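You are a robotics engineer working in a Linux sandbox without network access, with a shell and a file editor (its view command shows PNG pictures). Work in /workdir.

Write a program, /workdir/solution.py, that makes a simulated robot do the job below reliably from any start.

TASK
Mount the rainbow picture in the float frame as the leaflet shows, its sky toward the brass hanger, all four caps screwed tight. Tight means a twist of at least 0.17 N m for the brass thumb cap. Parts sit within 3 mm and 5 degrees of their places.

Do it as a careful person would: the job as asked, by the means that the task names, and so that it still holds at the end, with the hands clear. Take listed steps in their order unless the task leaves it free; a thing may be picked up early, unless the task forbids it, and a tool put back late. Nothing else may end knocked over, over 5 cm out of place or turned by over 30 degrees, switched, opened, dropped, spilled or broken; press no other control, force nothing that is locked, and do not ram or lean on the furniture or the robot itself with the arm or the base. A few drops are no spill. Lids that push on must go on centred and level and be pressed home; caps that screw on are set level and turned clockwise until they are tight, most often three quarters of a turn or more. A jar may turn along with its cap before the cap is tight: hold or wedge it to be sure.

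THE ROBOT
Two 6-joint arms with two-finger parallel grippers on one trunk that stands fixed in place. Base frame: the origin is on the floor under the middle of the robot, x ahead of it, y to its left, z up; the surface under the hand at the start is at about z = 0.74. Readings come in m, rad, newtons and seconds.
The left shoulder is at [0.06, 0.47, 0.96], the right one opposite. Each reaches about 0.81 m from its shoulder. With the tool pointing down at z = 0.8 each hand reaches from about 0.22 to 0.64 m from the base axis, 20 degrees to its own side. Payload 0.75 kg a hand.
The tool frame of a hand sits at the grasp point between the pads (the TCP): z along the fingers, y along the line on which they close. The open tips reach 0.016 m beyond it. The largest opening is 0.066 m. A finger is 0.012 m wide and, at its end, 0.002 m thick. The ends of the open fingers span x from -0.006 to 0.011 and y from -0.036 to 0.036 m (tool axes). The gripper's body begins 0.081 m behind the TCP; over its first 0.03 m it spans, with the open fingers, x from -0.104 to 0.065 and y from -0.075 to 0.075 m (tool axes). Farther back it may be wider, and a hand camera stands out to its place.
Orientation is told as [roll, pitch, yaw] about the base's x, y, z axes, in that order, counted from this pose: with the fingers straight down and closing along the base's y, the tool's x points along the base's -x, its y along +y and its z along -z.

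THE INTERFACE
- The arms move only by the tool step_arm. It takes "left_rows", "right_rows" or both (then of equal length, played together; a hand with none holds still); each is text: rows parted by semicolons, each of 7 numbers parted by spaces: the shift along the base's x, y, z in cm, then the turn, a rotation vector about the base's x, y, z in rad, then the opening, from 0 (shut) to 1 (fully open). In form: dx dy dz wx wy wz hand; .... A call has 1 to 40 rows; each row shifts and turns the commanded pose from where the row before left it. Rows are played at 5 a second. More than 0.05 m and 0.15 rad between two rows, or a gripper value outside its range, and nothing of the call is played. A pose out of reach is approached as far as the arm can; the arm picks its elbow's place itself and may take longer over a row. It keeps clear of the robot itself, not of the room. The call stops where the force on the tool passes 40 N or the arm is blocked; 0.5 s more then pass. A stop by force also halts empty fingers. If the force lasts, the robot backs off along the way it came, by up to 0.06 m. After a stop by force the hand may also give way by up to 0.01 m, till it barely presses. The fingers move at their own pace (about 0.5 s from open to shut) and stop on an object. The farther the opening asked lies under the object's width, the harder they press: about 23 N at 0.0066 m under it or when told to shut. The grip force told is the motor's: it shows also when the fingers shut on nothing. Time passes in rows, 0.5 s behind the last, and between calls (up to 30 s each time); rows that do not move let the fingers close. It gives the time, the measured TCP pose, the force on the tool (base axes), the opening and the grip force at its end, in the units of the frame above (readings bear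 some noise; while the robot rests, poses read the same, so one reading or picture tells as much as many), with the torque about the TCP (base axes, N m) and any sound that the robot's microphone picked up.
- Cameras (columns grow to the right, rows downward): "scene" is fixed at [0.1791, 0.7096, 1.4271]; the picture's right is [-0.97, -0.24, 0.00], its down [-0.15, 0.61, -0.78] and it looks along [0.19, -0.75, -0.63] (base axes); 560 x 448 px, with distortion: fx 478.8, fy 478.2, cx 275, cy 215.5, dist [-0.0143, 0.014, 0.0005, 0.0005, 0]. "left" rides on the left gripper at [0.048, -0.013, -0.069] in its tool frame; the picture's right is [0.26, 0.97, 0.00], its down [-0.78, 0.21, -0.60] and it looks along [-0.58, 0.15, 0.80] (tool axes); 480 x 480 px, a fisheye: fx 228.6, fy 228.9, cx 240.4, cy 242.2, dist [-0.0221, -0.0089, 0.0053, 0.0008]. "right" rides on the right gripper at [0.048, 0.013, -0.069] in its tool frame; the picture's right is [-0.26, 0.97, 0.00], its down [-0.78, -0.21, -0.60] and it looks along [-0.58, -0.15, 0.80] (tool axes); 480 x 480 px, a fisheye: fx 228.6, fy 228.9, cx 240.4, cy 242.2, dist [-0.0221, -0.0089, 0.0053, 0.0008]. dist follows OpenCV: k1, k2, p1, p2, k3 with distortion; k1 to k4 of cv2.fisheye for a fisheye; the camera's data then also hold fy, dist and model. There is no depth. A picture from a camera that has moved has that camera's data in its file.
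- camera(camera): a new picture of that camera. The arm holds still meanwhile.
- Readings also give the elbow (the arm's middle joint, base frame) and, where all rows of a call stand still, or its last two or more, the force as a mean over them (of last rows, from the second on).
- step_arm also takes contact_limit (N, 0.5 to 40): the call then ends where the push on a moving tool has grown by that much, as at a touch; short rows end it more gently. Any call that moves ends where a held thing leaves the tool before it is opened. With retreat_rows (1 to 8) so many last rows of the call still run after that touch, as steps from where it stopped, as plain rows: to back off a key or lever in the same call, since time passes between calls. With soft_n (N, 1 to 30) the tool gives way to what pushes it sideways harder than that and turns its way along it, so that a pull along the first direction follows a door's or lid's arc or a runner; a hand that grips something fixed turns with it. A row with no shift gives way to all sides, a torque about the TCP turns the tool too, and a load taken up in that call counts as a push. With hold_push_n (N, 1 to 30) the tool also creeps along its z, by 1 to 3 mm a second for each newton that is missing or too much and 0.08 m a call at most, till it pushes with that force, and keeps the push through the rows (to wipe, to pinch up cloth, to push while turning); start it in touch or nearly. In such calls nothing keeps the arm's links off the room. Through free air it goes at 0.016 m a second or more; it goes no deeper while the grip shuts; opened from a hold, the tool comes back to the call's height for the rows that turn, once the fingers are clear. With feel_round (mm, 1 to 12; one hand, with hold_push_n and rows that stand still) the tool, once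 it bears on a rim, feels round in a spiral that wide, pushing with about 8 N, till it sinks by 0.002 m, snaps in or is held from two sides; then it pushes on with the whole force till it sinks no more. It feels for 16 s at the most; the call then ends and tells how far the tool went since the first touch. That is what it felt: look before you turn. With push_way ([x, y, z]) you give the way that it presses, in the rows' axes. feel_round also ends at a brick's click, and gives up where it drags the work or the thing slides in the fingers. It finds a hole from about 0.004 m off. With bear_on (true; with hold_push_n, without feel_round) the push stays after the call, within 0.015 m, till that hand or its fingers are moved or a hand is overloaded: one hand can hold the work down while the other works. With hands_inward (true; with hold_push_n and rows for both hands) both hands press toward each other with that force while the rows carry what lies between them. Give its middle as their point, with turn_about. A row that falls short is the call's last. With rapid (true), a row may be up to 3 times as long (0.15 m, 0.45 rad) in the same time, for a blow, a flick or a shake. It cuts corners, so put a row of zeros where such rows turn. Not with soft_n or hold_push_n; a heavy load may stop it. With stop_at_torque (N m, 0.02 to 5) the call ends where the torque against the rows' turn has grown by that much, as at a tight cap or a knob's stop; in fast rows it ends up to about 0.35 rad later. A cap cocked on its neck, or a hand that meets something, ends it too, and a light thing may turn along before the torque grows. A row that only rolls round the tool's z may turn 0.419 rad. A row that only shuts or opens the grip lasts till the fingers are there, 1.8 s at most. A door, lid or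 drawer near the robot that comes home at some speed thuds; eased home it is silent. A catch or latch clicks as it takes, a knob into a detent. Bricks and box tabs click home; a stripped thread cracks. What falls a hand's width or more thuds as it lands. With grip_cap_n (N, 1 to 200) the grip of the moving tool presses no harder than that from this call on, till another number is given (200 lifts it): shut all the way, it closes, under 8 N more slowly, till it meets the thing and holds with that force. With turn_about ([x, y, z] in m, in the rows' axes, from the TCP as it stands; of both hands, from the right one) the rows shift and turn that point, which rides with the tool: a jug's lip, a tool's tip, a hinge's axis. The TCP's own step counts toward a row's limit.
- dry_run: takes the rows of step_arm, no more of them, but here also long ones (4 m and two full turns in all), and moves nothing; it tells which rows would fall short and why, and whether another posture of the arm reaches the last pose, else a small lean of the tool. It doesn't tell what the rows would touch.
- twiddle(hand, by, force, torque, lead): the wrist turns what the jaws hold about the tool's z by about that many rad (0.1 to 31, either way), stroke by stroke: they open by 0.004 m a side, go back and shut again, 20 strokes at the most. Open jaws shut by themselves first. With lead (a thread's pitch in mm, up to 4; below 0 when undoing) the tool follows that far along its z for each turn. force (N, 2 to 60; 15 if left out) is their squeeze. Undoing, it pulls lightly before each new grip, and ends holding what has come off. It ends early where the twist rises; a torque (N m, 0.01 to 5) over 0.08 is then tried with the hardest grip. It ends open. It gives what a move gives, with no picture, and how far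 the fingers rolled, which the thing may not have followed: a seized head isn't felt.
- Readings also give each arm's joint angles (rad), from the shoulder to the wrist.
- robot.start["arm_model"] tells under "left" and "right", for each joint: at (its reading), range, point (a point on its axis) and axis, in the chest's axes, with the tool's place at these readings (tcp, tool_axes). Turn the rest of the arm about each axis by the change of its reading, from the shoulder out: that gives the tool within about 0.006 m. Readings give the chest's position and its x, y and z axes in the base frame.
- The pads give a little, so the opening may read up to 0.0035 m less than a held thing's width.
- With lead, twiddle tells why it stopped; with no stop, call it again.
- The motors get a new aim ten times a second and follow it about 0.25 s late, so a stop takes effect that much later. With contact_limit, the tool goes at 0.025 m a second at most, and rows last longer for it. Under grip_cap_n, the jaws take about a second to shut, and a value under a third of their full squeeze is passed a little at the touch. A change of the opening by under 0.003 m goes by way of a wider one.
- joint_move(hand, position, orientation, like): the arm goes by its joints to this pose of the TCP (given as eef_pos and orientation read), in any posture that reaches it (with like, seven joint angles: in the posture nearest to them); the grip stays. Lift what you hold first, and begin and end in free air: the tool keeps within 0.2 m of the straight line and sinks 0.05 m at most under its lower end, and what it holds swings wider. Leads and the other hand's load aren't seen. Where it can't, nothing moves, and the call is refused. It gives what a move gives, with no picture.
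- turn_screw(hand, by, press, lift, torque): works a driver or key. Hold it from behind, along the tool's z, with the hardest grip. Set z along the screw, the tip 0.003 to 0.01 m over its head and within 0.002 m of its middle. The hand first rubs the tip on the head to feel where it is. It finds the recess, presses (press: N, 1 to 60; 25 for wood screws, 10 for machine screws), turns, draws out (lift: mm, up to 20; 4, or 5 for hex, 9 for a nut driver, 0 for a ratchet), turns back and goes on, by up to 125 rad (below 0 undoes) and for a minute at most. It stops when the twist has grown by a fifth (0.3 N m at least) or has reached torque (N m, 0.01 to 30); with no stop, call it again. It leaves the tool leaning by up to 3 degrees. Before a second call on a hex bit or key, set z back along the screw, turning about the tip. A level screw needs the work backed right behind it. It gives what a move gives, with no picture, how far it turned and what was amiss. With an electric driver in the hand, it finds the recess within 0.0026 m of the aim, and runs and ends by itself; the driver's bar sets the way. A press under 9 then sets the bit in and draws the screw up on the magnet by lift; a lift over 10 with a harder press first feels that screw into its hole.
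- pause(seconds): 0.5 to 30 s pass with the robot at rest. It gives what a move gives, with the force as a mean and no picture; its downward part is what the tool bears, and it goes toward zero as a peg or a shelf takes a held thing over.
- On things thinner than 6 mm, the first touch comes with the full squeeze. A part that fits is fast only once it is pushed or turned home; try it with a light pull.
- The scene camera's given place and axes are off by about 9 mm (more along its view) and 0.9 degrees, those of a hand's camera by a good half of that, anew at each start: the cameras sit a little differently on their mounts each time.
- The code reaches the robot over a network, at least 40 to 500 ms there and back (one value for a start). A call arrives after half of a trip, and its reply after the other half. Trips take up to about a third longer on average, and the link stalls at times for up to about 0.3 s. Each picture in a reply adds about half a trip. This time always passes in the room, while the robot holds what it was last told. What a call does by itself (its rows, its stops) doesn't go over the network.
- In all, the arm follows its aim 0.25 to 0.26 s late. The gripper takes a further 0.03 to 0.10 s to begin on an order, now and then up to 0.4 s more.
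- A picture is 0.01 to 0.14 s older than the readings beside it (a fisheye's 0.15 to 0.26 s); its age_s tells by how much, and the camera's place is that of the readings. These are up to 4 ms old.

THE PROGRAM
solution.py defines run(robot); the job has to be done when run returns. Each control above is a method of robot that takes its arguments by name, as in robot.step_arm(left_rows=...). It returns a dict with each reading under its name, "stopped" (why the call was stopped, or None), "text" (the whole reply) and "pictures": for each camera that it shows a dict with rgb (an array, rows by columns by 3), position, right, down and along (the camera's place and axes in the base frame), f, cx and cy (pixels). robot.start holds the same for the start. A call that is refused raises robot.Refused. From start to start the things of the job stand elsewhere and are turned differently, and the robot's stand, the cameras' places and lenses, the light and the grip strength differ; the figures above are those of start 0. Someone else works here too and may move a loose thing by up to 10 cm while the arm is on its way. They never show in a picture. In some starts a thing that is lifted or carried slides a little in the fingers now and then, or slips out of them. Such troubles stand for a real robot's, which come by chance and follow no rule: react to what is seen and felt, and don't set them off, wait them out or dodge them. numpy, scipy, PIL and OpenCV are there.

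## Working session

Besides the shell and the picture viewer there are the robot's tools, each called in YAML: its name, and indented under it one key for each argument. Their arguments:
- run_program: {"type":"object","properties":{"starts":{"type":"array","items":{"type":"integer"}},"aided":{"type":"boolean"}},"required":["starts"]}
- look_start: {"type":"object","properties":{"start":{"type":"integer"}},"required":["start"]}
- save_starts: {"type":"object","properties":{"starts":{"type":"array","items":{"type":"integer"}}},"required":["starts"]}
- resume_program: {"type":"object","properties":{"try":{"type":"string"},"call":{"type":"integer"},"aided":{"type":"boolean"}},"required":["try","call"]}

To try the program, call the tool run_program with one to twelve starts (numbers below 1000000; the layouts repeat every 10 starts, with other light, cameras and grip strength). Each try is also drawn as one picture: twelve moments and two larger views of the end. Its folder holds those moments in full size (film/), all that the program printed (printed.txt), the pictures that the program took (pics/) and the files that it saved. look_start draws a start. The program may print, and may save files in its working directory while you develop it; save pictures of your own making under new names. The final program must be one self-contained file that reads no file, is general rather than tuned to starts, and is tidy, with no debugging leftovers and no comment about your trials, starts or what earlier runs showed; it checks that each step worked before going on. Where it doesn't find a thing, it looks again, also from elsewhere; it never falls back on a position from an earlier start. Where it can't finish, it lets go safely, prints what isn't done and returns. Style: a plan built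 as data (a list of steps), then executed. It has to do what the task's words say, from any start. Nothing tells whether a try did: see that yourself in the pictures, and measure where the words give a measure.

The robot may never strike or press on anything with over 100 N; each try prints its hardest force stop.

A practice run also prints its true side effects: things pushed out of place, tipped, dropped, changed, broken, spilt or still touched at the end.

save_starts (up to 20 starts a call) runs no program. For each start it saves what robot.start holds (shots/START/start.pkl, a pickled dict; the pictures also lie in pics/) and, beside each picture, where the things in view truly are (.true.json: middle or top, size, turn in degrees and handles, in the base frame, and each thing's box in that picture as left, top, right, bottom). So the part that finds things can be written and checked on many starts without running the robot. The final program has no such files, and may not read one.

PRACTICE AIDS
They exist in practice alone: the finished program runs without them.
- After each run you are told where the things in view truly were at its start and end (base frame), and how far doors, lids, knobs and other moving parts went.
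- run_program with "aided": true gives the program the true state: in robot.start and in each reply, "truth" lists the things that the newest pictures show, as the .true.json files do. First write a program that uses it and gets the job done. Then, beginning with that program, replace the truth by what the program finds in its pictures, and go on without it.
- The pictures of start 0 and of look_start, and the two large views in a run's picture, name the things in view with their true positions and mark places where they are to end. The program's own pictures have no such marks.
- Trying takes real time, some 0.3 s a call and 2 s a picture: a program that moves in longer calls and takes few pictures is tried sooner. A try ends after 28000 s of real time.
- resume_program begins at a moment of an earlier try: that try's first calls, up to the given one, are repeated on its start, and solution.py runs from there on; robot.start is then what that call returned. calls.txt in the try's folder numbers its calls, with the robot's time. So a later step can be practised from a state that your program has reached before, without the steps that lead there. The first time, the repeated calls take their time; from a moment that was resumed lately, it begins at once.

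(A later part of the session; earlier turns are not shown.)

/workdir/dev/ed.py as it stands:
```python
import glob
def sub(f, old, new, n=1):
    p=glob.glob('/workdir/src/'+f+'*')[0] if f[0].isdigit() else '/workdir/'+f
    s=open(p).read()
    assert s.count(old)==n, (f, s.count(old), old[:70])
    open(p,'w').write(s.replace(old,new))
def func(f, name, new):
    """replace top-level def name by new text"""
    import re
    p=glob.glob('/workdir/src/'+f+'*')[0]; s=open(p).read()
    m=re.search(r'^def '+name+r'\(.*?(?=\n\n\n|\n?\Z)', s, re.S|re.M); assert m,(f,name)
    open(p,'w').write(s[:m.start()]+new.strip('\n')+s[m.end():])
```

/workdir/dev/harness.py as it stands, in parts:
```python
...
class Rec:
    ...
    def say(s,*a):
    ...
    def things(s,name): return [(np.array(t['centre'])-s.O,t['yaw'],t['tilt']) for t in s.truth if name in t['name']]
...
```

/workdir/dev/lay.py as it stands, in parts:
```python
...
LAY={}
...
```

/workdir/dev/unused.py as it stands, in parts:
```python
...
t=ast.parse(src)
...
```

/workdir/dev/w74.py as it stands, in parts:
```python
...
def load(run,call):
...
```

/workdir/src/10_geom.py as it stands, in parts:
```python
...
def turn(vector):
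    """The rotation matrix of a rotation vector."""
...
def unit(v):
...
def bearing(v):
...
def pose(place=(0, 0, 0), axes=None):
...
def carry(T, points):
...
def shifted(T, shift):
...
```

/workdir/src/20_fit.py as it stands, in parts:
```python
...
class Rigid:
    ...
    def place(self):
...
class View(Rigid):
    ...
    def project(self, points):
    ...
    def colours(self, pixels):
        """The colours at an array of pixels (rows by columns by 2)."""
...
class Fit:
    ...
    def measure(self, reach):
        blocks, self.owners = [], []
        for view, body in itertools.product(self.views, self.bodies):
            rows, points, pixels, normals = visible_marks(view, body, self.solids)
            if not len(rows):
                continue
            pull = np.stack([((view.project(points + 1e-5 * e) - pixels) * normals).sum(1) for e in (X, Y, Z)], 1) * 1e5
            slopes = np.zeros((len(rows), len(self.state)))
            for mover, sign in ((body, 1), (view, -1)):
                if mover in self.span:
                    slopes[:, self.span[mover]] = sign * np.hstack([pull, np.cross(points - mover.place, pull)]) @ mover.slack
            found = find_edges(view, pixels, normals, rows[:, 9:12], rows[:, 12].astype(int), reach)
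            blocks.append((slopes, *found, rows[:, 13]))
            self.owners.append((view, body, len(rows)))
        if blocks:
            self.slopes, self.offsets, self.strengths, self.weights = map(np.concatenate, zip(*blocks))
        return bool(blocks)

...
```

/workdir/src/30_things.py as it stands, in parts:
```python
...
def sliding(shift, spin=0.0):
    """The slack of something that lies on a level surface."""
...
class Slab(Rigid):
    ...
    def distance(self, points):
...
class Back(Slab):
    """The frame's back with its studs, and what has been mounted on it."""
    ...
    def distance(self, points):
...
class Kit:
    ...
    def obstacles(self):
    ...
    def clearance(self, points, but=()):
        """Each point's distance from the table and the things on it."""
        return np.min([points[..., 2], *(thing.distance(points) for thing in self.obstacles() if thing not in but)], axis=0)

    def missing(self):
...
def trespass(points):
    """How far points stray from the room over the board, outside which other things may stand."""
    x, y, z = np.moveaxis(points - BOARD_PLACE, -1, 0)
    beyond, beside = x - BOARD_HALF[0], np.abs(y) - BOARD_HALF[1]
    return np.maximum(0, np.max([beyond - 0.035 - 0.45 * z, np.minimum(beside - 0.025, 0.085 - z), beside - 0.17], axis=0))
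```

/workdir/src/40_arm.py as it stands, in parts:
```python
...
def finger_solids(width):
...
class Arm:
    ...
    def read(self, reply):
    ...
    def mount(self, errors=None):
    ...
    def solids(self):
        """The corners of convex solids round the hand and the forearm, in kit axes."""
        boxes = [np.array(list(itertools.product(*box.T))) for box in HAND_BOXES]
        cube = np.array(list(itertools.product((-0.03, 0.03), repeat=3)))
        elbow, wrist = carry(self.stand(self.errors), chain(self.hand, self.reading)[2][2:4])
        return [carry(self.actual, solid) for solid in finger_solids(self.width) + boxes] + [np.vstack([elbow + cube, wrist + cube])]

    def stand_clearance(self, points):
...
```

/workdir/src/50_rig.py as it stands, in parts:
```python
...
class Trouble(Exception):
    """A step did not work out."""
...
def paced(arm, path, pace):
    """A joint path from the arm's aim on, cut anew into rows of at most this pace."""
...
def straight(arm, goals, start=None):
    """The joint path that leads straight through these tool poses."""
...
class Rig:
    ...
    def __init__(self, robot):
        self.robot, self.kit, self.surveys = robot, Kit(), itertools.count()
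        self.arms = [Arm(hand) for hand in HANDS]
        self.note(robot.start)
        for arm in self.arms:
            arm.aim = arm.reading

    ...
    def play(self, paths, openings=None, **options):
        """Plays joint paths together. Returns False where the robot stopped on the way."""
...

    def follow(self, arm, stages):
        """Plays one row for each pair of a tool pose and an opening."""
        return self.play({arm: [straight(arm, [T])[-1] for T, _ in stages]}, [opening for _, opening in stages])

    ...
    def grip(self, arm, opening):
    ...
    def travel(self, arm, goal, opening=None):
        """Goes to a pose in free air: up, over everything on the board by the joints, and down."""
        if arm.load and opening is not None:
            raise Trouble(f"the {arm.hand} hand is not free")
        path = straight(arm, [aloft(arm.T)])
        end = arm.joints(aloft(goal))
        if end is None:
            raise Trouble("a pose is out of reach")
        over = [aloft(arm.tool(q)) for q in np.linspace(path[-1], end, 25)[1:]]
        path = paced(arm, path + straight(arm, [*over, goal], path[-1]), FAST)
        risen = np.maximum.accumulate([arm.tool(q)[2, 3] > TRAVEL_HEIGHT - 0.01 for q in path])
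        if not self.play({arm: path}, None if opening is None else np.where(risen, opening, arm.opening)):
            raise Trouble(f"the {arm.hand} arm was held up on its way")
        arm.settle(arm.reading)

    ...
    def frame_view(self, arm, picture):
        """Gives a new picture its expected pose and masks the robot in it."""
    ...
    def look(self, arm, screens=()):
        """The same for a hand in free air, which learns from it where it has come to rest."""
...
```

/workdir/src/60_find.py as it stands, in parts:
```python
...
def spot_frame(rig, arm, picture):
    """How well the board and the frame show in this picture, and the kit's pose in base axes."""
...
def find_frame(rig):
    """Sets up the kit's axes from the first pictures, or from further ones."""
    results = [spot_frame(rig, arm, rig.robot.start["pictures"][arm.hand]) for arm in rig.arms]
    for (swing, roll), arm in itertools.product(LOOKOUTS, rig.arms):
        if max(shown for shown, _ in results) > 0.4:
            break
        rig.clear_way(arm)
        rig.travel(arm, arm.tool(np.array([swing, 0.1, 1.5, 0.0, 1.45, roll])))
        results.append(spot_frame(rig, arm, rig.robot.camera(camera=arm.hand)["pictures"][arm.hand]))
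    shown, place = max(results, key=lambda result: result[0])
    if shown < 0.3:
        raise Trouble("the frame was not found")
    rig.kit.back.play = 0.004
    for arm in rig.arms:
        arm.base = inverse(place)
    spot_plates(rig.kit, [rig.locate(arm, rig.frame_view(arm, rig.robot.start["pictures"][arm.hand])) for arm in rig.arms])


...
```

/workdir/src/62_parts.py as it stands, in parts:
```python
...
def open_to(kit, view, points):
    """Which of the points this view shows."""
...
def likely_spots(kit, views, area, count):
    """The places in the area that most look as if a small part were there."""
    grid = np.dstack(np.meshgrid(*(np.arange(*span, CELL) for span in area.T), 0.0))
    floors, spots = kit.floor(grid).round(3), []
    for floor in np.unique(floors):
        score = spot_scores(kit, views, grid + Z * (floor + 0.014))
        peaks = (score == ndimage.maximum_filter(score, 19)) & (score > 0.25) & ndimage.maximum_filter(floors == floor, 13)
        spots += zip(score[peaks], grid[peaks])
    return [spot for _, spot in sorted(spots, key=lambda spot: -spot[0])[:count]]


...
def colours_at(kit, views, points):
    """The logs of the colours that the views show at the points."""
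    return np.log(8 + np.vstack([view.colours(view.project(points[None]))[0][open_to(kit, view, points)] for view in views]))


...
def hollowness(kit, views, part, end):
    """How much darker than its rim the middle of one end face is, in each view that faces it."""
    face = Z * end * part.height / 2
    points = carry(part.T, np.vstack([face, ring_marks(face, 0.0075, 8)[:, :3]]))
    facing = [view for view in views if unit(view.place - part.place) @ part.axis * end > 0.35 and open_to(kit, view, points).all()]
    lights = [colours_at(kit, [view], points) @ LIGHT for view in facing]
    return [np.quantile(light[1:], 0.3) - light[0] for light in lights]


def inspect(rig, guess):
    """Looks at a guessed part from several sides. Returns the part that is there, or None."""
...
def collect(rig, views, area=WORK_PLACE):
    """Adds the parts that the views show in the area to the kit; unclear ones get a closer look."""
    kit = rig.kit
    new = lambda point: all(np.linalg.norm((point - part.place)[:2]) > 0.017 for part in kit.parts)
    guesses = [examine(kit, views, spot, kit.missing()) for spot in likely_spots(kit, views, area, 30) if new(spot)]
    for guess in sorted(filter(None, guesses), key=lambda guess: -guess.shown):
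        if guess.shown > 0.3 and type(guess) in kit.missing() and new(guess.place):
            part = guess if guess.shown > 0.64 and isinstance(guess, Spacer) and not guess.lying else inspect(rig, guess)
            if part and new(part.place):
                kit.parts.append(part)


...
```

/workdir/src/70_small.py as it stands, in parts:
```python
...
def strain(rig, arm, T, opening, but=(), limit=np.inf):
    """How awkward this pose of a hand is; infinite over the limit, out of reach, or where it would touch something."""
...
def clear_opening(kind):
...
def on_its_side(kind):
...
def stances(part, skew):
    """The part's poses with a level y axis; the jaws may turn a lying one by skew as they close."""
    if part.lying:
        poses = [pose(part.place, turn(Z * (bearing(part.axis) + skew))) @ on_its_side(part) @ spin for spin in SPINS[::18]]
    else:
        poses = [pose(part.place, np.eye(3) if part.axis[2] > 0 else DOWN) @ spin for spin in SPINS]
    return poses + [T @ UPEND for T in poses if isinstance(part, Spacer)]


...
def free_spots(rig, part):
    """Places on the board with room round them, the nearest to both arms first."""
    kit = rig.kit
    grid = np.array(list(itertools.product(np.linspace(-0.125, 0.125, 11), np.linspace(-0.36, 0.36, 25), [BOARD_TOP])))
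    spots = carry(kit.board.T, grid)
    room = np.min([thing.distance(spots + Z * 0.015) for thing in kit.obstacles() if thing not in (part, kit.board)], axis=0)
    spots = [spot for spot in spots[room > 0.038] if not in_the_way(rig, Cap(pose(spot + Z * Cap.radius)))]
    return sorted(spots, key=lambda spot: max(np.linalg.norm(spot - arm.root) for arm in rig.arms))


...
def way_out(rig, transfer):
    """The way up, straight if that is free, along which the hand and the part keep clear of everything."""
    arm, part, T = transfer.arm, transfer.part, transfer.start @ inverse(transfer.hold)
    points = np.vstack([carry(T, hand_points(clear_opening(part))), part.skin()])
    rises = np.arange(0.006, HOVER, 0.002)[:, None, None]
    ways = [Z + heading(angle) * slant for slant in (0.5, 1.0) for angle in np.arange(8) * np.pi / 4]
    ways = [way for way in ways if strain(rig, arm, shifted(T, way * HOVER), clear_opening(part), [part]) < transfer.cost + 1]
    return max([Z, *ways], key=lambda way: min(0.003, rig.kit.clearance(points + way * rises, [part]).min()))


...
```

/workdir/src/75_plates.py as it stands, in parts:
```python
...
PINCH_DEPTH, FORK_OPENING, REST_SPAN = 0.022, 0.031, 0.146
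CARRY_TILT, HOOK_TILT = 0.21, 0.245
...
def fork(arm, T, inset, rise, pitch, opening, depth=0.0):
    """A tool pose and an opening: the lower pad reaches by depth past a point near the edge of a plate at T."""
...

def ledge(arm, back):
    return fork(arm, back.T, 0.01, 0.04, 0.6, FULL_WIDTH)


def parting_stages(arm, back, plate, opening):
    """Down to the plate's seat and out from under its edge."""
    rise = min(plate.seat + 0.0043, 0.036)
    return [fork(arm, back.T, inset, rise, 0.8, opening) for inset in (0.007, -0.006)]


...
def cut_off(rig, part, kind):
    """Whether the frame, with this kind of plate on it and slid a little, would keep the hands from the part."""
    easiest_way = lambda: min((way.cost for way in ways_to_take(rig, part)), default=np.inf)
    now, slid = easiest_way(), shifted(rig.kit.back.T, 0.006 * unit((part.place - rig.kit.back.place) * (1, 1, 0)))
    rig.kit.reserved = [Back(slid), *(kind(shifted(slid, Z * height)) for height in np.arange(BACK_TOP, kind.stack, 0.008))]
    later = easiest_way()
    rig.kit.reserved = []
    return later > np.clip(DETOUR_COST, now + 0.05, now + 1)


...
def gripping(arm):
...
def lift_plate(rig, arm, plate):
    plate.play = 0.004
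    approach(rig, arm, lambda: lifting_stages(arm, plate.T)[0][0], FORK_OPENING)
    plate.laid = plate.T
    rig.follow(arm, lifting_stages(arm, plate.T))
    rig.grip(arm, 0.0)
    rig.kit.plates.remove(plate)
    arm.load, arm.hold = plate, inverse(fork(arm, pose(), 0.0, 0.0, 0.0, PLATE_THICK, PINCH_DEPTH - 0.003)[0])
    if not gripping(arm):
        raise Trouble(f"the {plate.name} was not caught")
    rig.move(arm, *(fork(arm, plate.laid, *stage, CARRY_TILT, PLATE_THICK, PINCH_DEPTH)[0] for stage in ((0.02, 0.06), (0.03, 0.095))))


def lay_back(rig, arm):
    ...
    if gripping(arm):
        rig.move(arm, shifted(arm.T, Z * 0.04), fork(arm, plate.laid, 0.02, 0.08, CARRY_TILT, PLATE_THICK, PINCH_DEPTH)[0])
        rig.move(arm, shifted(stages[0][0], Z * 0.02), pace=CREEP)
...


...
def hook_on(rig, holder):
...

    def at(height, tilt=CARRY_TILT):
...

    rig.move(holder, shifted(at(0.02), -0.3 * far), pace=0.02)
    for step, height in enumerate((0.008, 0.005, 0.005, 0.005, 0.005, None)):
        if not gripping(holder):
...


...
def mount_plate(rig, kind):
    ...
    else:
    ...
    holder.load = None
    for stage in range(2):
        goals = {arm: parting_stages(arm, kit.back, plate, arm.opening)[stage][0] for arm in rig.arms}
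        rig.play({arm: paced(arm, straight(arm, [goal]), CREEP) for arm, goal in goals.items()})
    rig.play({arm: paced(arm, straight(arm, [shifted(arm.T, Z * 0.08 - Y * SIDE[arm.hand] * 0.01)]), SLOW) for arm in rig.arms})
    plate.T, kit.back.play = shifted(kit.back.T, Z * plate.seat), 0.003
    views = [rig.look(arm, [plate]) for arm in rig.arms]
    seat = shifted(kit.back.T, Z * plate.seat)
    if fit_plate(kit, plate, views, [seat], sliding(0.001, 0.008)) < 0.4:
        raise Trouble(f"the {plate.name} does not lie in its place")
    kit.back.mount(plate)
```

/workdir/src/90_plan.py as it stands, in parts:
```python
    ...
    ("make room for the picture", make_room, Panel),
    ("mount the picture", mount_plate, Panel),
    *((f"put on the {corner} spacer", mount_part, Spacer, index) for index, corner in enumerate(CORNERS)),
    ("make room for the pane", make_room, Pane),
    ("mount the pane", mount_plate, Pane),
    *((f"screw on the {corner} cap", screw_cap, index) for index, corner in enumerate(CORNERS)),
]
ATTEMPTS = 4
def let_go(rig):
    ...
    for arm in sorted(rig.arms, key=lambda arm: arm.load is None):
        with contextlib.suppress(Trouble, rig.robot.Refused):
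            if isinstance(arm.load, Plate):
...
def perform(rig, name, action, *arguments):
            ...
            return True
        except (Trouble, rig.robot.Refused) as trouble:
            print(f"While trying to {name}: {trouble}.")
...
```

```bash
cd /workdir/dev && cat > p4.py <<'EOF'
from ed import *
sub('20','''                    slopes[:, self.span[mover]] = sign * np.hstack([pull, np.cross(points - mover.place, pull)]) @ mover.slack
''','''                    twist = np.cross(points - mover.place, pull)
                    slopes[:, self.span[mover]] = sign * np.hstack([pull, twist]) @ mover.slack
''')
sub('30','''        return np.min([points[..., 2], *(thing.distance(points) for thing in self.obstacles() if thing not in but)], axis=0)
''','''        distances = [thing.distance(points) for thing in self.obstacles() if thing not in but]
        return np.min([points[..., 2], *distances], axis=0)
''')
sub('30','''    return np.maximum(0, np.max([beyond - 0.035 - 0.45 * z, np.minimum(beside - 0.025, 0.085 - z), beside - 0.17], axis=0))
''','''    excess = [beyond - 0.035 - 0.45 * z, np.minimum(beside - 0.025, 0.085 - z), beside - 0.17]
    return np.maximum(0, np.max(excess, axis=0))
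''')
sub('40','''        return [carry(self.actual, solid) for solid in finger_solids(self.width) + boxes] + [np.vstack([elbow + cube, wrist + cube])]
''','''        hand = [carry(self.actual, solid) for solid in finger_solids(self.width) + boxes]
        return [*hand, np.vstack([elbow + cube, wrist + cube])]
''')
sub('60','''    results = [spot_frame(rig, arm, rig.robot.start["pictures"][arm.hand]) for arm in rig.arms]
''','''    first = rig.robot.start["pictures"]
    results = [spot_frame(rig, arm, first[arm.hand]) for arm in rig.arms]
''')
sub('60','rig.frame_view(arm, rig.robot.start["pictures"][arm.hand])','rig.frame_view(arm, first[arm.hand])')
sub('62','''        peaks = (score == ndimage.maximum_filter(score, 19)) & (score > 0.25) & ndimage.maximum_filter(floors == floor, 13)
''','''        peaks = (score == ndimage.maximum_filter(score, 19)) & (score > 0.25)
        peaks &= ndimage.maximum_filter(floors == floor, 13)
''')
sub('62','''    return np.log(8 + np.vstack([view.colours(view.project(points[None]))[0][open_to(kit, view, points)] for view in views]))
''','''    colours = [view.colours(view.project(points[None]))[0][open_to(kit, view, points)] for view in views]
    return np.log(8 + np.vstack(colours))
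''')
sub('62','''    facing = [view for view in views if unit(view.place - part.place) @ part.axis * end > 0.35 and open_to(kit, view, points).all()]
    lights = [colours_at(kit, [view], points) @ LIGHT for view in facing]
''','''    facing = [view for view in views if unit(view.place - part.place) @ part.axis * end > 0.35]
    lights = [colours_at(kit, [view], points) @ LIGHT for view in facing if open_to(kit, view, points).all()]
''')
sub('62','''            part = guess if guess.shown > 0.64 and isinstance(guess, Spacer) and not guess.lying else inspect(rig, guess)
''','''            plain = guess.shown > 0.64 and isinstance(guess, Spacer) and not guess.lying
            part = guess if plain else inspect(rig, guess)
''')
sub('70','''        poses = [pose(part.place, turn(Z * (bearing(part.axis) + skew))) @ on_its_side(part) @ spin for spin in SPINS[::18]]
''','''        turned = pose(part.place, turn(Z * (bearing(part.axis) + skew)))
        poses = [turned @ on_its_side(part) @ spin for spin in SPINS[::18]]
''')
sub('70','''    if part.lying:
        lifts, skews, quarters = (0.0, 0.002)[:1 + thorough], (0.0, -0.35, 0.35, -0.2, 0.2)[:3 + 2 * thorough], (0, 1, -1)
    else:
        lifts, skews, quarters = (0.0, 0.003, 0.006)[:2 + thorough], [0.0], [0]
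''','''    if part.lying:
        lifts, skews, quarters = [0.0] + [0.002] * thorough, [0.0, -0.35, 0.35] + [-0.2, 0.2] * thorough, [0, 1, -1]
    else:
        lifts, skews, quarters = [0.0, 0.003] + [0.006] * thorough, [0.0], [0]
''')
sub('70','''    room = np.min([thing.distance(spots + Z * 0.015) for thing in kit.obstacles() if thing not in (part, kit.board)], axis=0)
''','''    others = [thing for thing in kit.obstacles() if thing not in (part, kit.board)]
    room = np.min([thing.distance(spots + Z * 0.015) for thing in others], axis=0)
''')
sub('70','''    ways = [way for way in ways if strain(rig, arm, shifted(T, way * HOVER), clear_opening(part), [part]) < transfer.cost + 1]
    return max([Z, *ways], key''','''    easy = [way for way in ways
            if strain(rig, arm, shifted(T, way * HOVER), clear_opening(part), [part]) < transfer.cost + 1]
    return max([Z, *easy], key''')
sub('75','''    rig.kit.reserved = [Back(slid), *(kind(shifted(slid, Z * height)) for height in np.arange(BACK_TOP, kind.stack, 0.008))]
''','''    rig.kit.reserved = [Back(slid), *(kind(shifted(slid, Z * z)) for z in np.arange(BACK_TOP, kind.stack, 0.008))]
''')
sub('75','''def ledge(arm, back):''','''def carrying(arm, plate, inset, rise):
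    """The pose of a hand that holds the plate over its rests."""
    return fork(arm, plate.laid, inset, rise, CARRY_TILT, PLATE_THICK, PINCH_DEPTH)[0]


def ledge(arm, back):''')
sub('75','''    rig.move(arm, *(fork(arm, plate.laid, *stage, CARRY_TILT, PLATE_THICK, PINCH_DEPTH)[0] for stage in ((0.02, 0.06), (0.03, 0.095))))
''','''    rig.move(arm, carrying(arm, plate, 0.02, 0.06), carrying(arm, plate, 0.03, 0.095))
''')
sub('75','fork(arm, plate.laid, 0.02, 0.08, CARRY_TILT, PLATE_THICK, PINCH_DEPTH)[0])','carrying(arm, plate, 0.02, 0.08))')
sub('75','''    rig.move(holder, shifted(at(0.02), -0.3 * far), pace=0.02)
''','''    if gripping(holder):
        rig.move(holder, shifted(at(0.02), -0.3 * far), pace=0.02)
''')
sub('75','''def parting_stages(arm, back, plate, opening):''','''def overlook(arm, back, plate):
    """A pose above and beside the plate's seat."""
    return fork(arm, back.T, -0.016, plate.seat + 0.08, 0.8, arm.opening)[0]


def parting_stages(arm, back, plate, opening):''')
sub('50','''    def follow(self''','''    def move_both(self, goal, pace):
        """Moves each arm straight to the pose that goal(arm) gives."""
        return self.play({arm: paced(arm, straight(arm, [goal(arm)]), pace) for arm in self.arms})

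    def follow(self''')
s=open('../src/75_plates.py').read(); i=s.index('    for stage in range(2):')
open('../src/75_plates.py','w').write(s[:i]+'''    for stage in range(2):
        rig.move_both(lambda arm: parting_stages(arm, kit.back, plate, arm.opening)[stage][0], CREEP)


def seat_plate(rig, kind):
    """Looks from both sides whether the plate lies in its place. If not, both its edges get a light push."""
    kit, plate = rig.kit, rig.kit.known[kind]
    rig.move_both(lambda arm: overlook(arm, kit.back, plate), SLOW)
    plate.T, kit.back.play = shifted(kit.back.T, Z * plate.seat), 0.003
    views = [rig.look(arm, [plate]) for arm in rig.arms]
    if fit_plate(kit, plate, views, [shifted(kit.back.T, Z * plate.seat)], sliding(0.001, 0.008)) < 0.4:
        for arm in rig.arms:
            push, _ = fork(arm, kit.back.T, 0.008, plate.seat + PLATE_THICK + 0.003, 0.8, arm.opening)
            rig.move(arm, shifted(push, Z * 0.045))
            rig.move(arm, push, pace=CREEP, contact_limit=10.0)
        raise Trouble(f"the {plate.name} does not lie in its place")
    kit.back.mount(plate)
''')
sub('50','arm was held up on its way','arm was held up or lost its load')
sub('50','''        self.arms = [Arm''','''        self.mishaps = (Trouble, ValueError, robot.Refused)
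        self.arms = [Arm''')
sub('90','contextlib.suppress(Trouble, rig.robot.Refused)','contextlib.suppress(*rig.mishaps)')
sub('90','except (Trouble, rig.robot.Refused) as','except rig.mishaps as')
sub('90','''    ("mount the picture", mount_plate, Panel),
''','''    ("mount the picture", mount_plate, Panel),
    ("seat the picture", seat_plate, Panel),
''')
sub('90','''    ("mount the pane", mount_plate, Pane),
''','''    ("mount the pane", mount_plate, Pane),
    ("seat the pane", seat_plate, Pane),
''')
EOF
python p4.py; python - <<'EOF'
from lay import *
print({k:[round(float(x),3) for x in min((c for n,c,*_ in t if 'cap' in n),key=lambda c:np.linalg.norm(c))[:2]] for k,(O,t) in LAY.items()})
import json
print({k:[np.round(c[:2],3).tolist() for n,c,*_ in t if 'cap' in n or 'spacer' in n] for k,(O,t) in LAY.items()},file=open('/tmp/sig.txt','w'))
EOF
cat > e20.py <<EOF

# ======== emulated faults (dev)
SIG=$(cat /tmp/sig.txt)
EOF
cat >> e20.py <<'EOF'
def faults(R):
    P=[t[0][:2] for t in R.things('cap')+R.things('spacer')]
    lay=min(SIG,key=lambda k:sum(np.linalg.norm(np.array(SIG[k])-p,axis=1).min() for p in P)); R.say('layout',lay)
    G=globals(); done=set()
    def once(key):
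        if key in done: return False
        done.add(key); R.say('FAULT',key); return True
    def drop(rig,arm):
        rig.follow(arm,[(arm.T,.012),(shifted(arm.T,-arm.T[:3,2]*.03),.012),(shifted(arm.T,-arm.T[:3,2]*.035),.012),(shifted(arm.T,-arm.T[:3,2]*.035),0.)]); rig.grip(arm,0.)
    mv=Rig.move
    def move(rig,arm,*goals,**k):
        import sys
        who=sys._getframe(1).f_code.co_name; nm=arm.load.name if arm.load else ''
        if who=='lift_plate' and (lay,nm) in((0,'picture'),(1,'pane'),(2,'picture'),(5,'pane')) and once('drop'):
            mv(rig,arm,*goals[:1+(lay>1)]); drop(rig,arm); return False
        return mv(rig,arm,*goals,**k)
    Rig.move=move
    wp=G['watch_plate']
    def watch_plate(rig,holder,slip):
        if (lay,holder.load.name) in((6,'picture'),(7,'pane')) and once('unseen'): raise Trouble('emulated unseen')
        return wp(rig,holder,slip)
    G['watch_plate']=watch_plate
    fp=G['fit_plate']
    def fit_plate(kit,plate,*a):
        import sys
        r=fp(kit,plate,*a)
        return 0 if lay==9 and sys._getframe(1).f_code.co_name=='seat_plate' and once('seat'+plate.name) else r
    if lay==9: G['fit_plate']=fit_plate
    so=G['slip_on']
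    def slip_on(rig,arm,index,axes):
        return False if lay==9 and index==1 and once('slipon'+arm.load.name) else so(rig,arm,index,axes)
    G['slip_on']=slip_on
TRACERS=[faults]
EOF
cd ..; ./build.sh dev/e20.py dev/harness.py; awk 'length>120 {print FILENAME": "$0}' src/*.py; python dev/unused.py; cd dev; (OMP_NUM_THREADS=1 python oracle.py 4 > /tmp/o4.txt & OMP_NUM_THREADS=1 python oracle.py 8 > /tmp/o8.txt; wait); cat /tmp/o4.txt /tmp/o8.txt | grep -v "^A cap"
```

```text
{0: [0.177, 0.067], 1: [-0.16, 0.037], 2: [-0.141, -0.124], 3: [0.001, -0.145], 4: [-0.143, -0.025], 5: [0.057, -0.146], 6: [-0.132, -0.023], 7: [0.081, -0.144], 8: [0.027, -0.144], 9: [-0.141, -0.012]}
['_']
hides {'eye'}
bore {'end'}
marks {'eye'}

Counter({115: 11, 120: 3})
layout 4
 survey views 12 12
   spacer [131 206]  left cost 1.24 lean -39 (39.0, 0.17) (39.0, 0.17) [60 85 57] [0. 0. 1.]
   spacer [170 322] L left cost 1.97 lean -45 (45.0, 0.16) (45.0, 0.21) [-135   89   18] [0. 0. 1.]
   spacer [185 -64] L right cost 2.96 lean -51 (39.0, 0.04) (51.0, 0.25) [ 60 -85  57] [0. 0. 1.]
   spacer [-156  298]  left cost 0.17 lean -17 (17.0, 0.57) (17.0, 0.22) [-60  85  57] [0. 0. 1.]
   spacer [-135   89]  right cost 0.00 lean -0 (0.0, 0.28) (0.0, 0.59) [-60 -85  57] [0. 0. 1.]
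   cap [ 108 -330]  right cost 0.62 lean -28 (28.0, 0.23) (28.0, 0.17) [60 85 59] [0. 0. 1.]
   cap [-143  -25]  right cost 0.00 lean -0 (0.0, 0.57) (0.0, 0.22) [ 60 -85  59] [0. 0. 1.]
   cap [ 110 -277]  right cost 0.03 lean -6 (6.0, 0.23) (6.0, 0.22) [-60  85  59] [0. 0. 1.]
   cap [  25 -331]  right cost 0.00 lean -0 (0.0, 0.52) (0.0, 0.59) [-60 -85  59] [0. 0. 1.]
The picture is mounted.
 sim 1515 cpu 126
layout 8
 survey views 12 12
   spacer [ 88 158]  left cost 0.54 lean -28 (28.0, 0.24) (28.0, 0.2) [60 85 57] [0. 0. 1.]
   spacer [-150   47]  right cost 0.08 lean -11 (11.0, 0.23) (11.0, 0.24) [ 60 -85  57] [0. 0. 1.]
   spacer [ 31 370]  left cost 0.04 lean -6 (6.0, 0.38) (6.0, 0.21) [-60  85  57] [0. 0. 1.]
   spacer [-36 421] L left cost 2.38 lean -56 (34.0, 0.46) (56.0, 0.14) [-60 -85  57] [0. 0. 1.]
   cap [166 -94]  right cost 2.16 lean -34 (34.0, 0.09) (34.0, 0.21) [-135   60   16] [0. 0. 1.]
   cap [-135   60]  left cost 0.52 lean -28 (28.0, 0.24) (28.0, 0.21) [60 85 59] [0. 0. 1.]
   cap [  27 -144]  right cost 0.08 lean -11 (11.0, 0.25) (11.0, 0.24) [ 60 -85  59] [0. 0. 1.]
   cap [  42 -219]  right cost 0.17 lean -17 (17.0, 0.22) (17.0, 0.24) [-60  85  59] [0. 0. 1.]
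   cap [  33 -290]  right cost 0.00 lean -0 (0.0, 0.46) (0.0, 0.5) [-60 -85  59] [0. 0. 1.]
The picture is mounted.
 sim 1588 cpu 136
```

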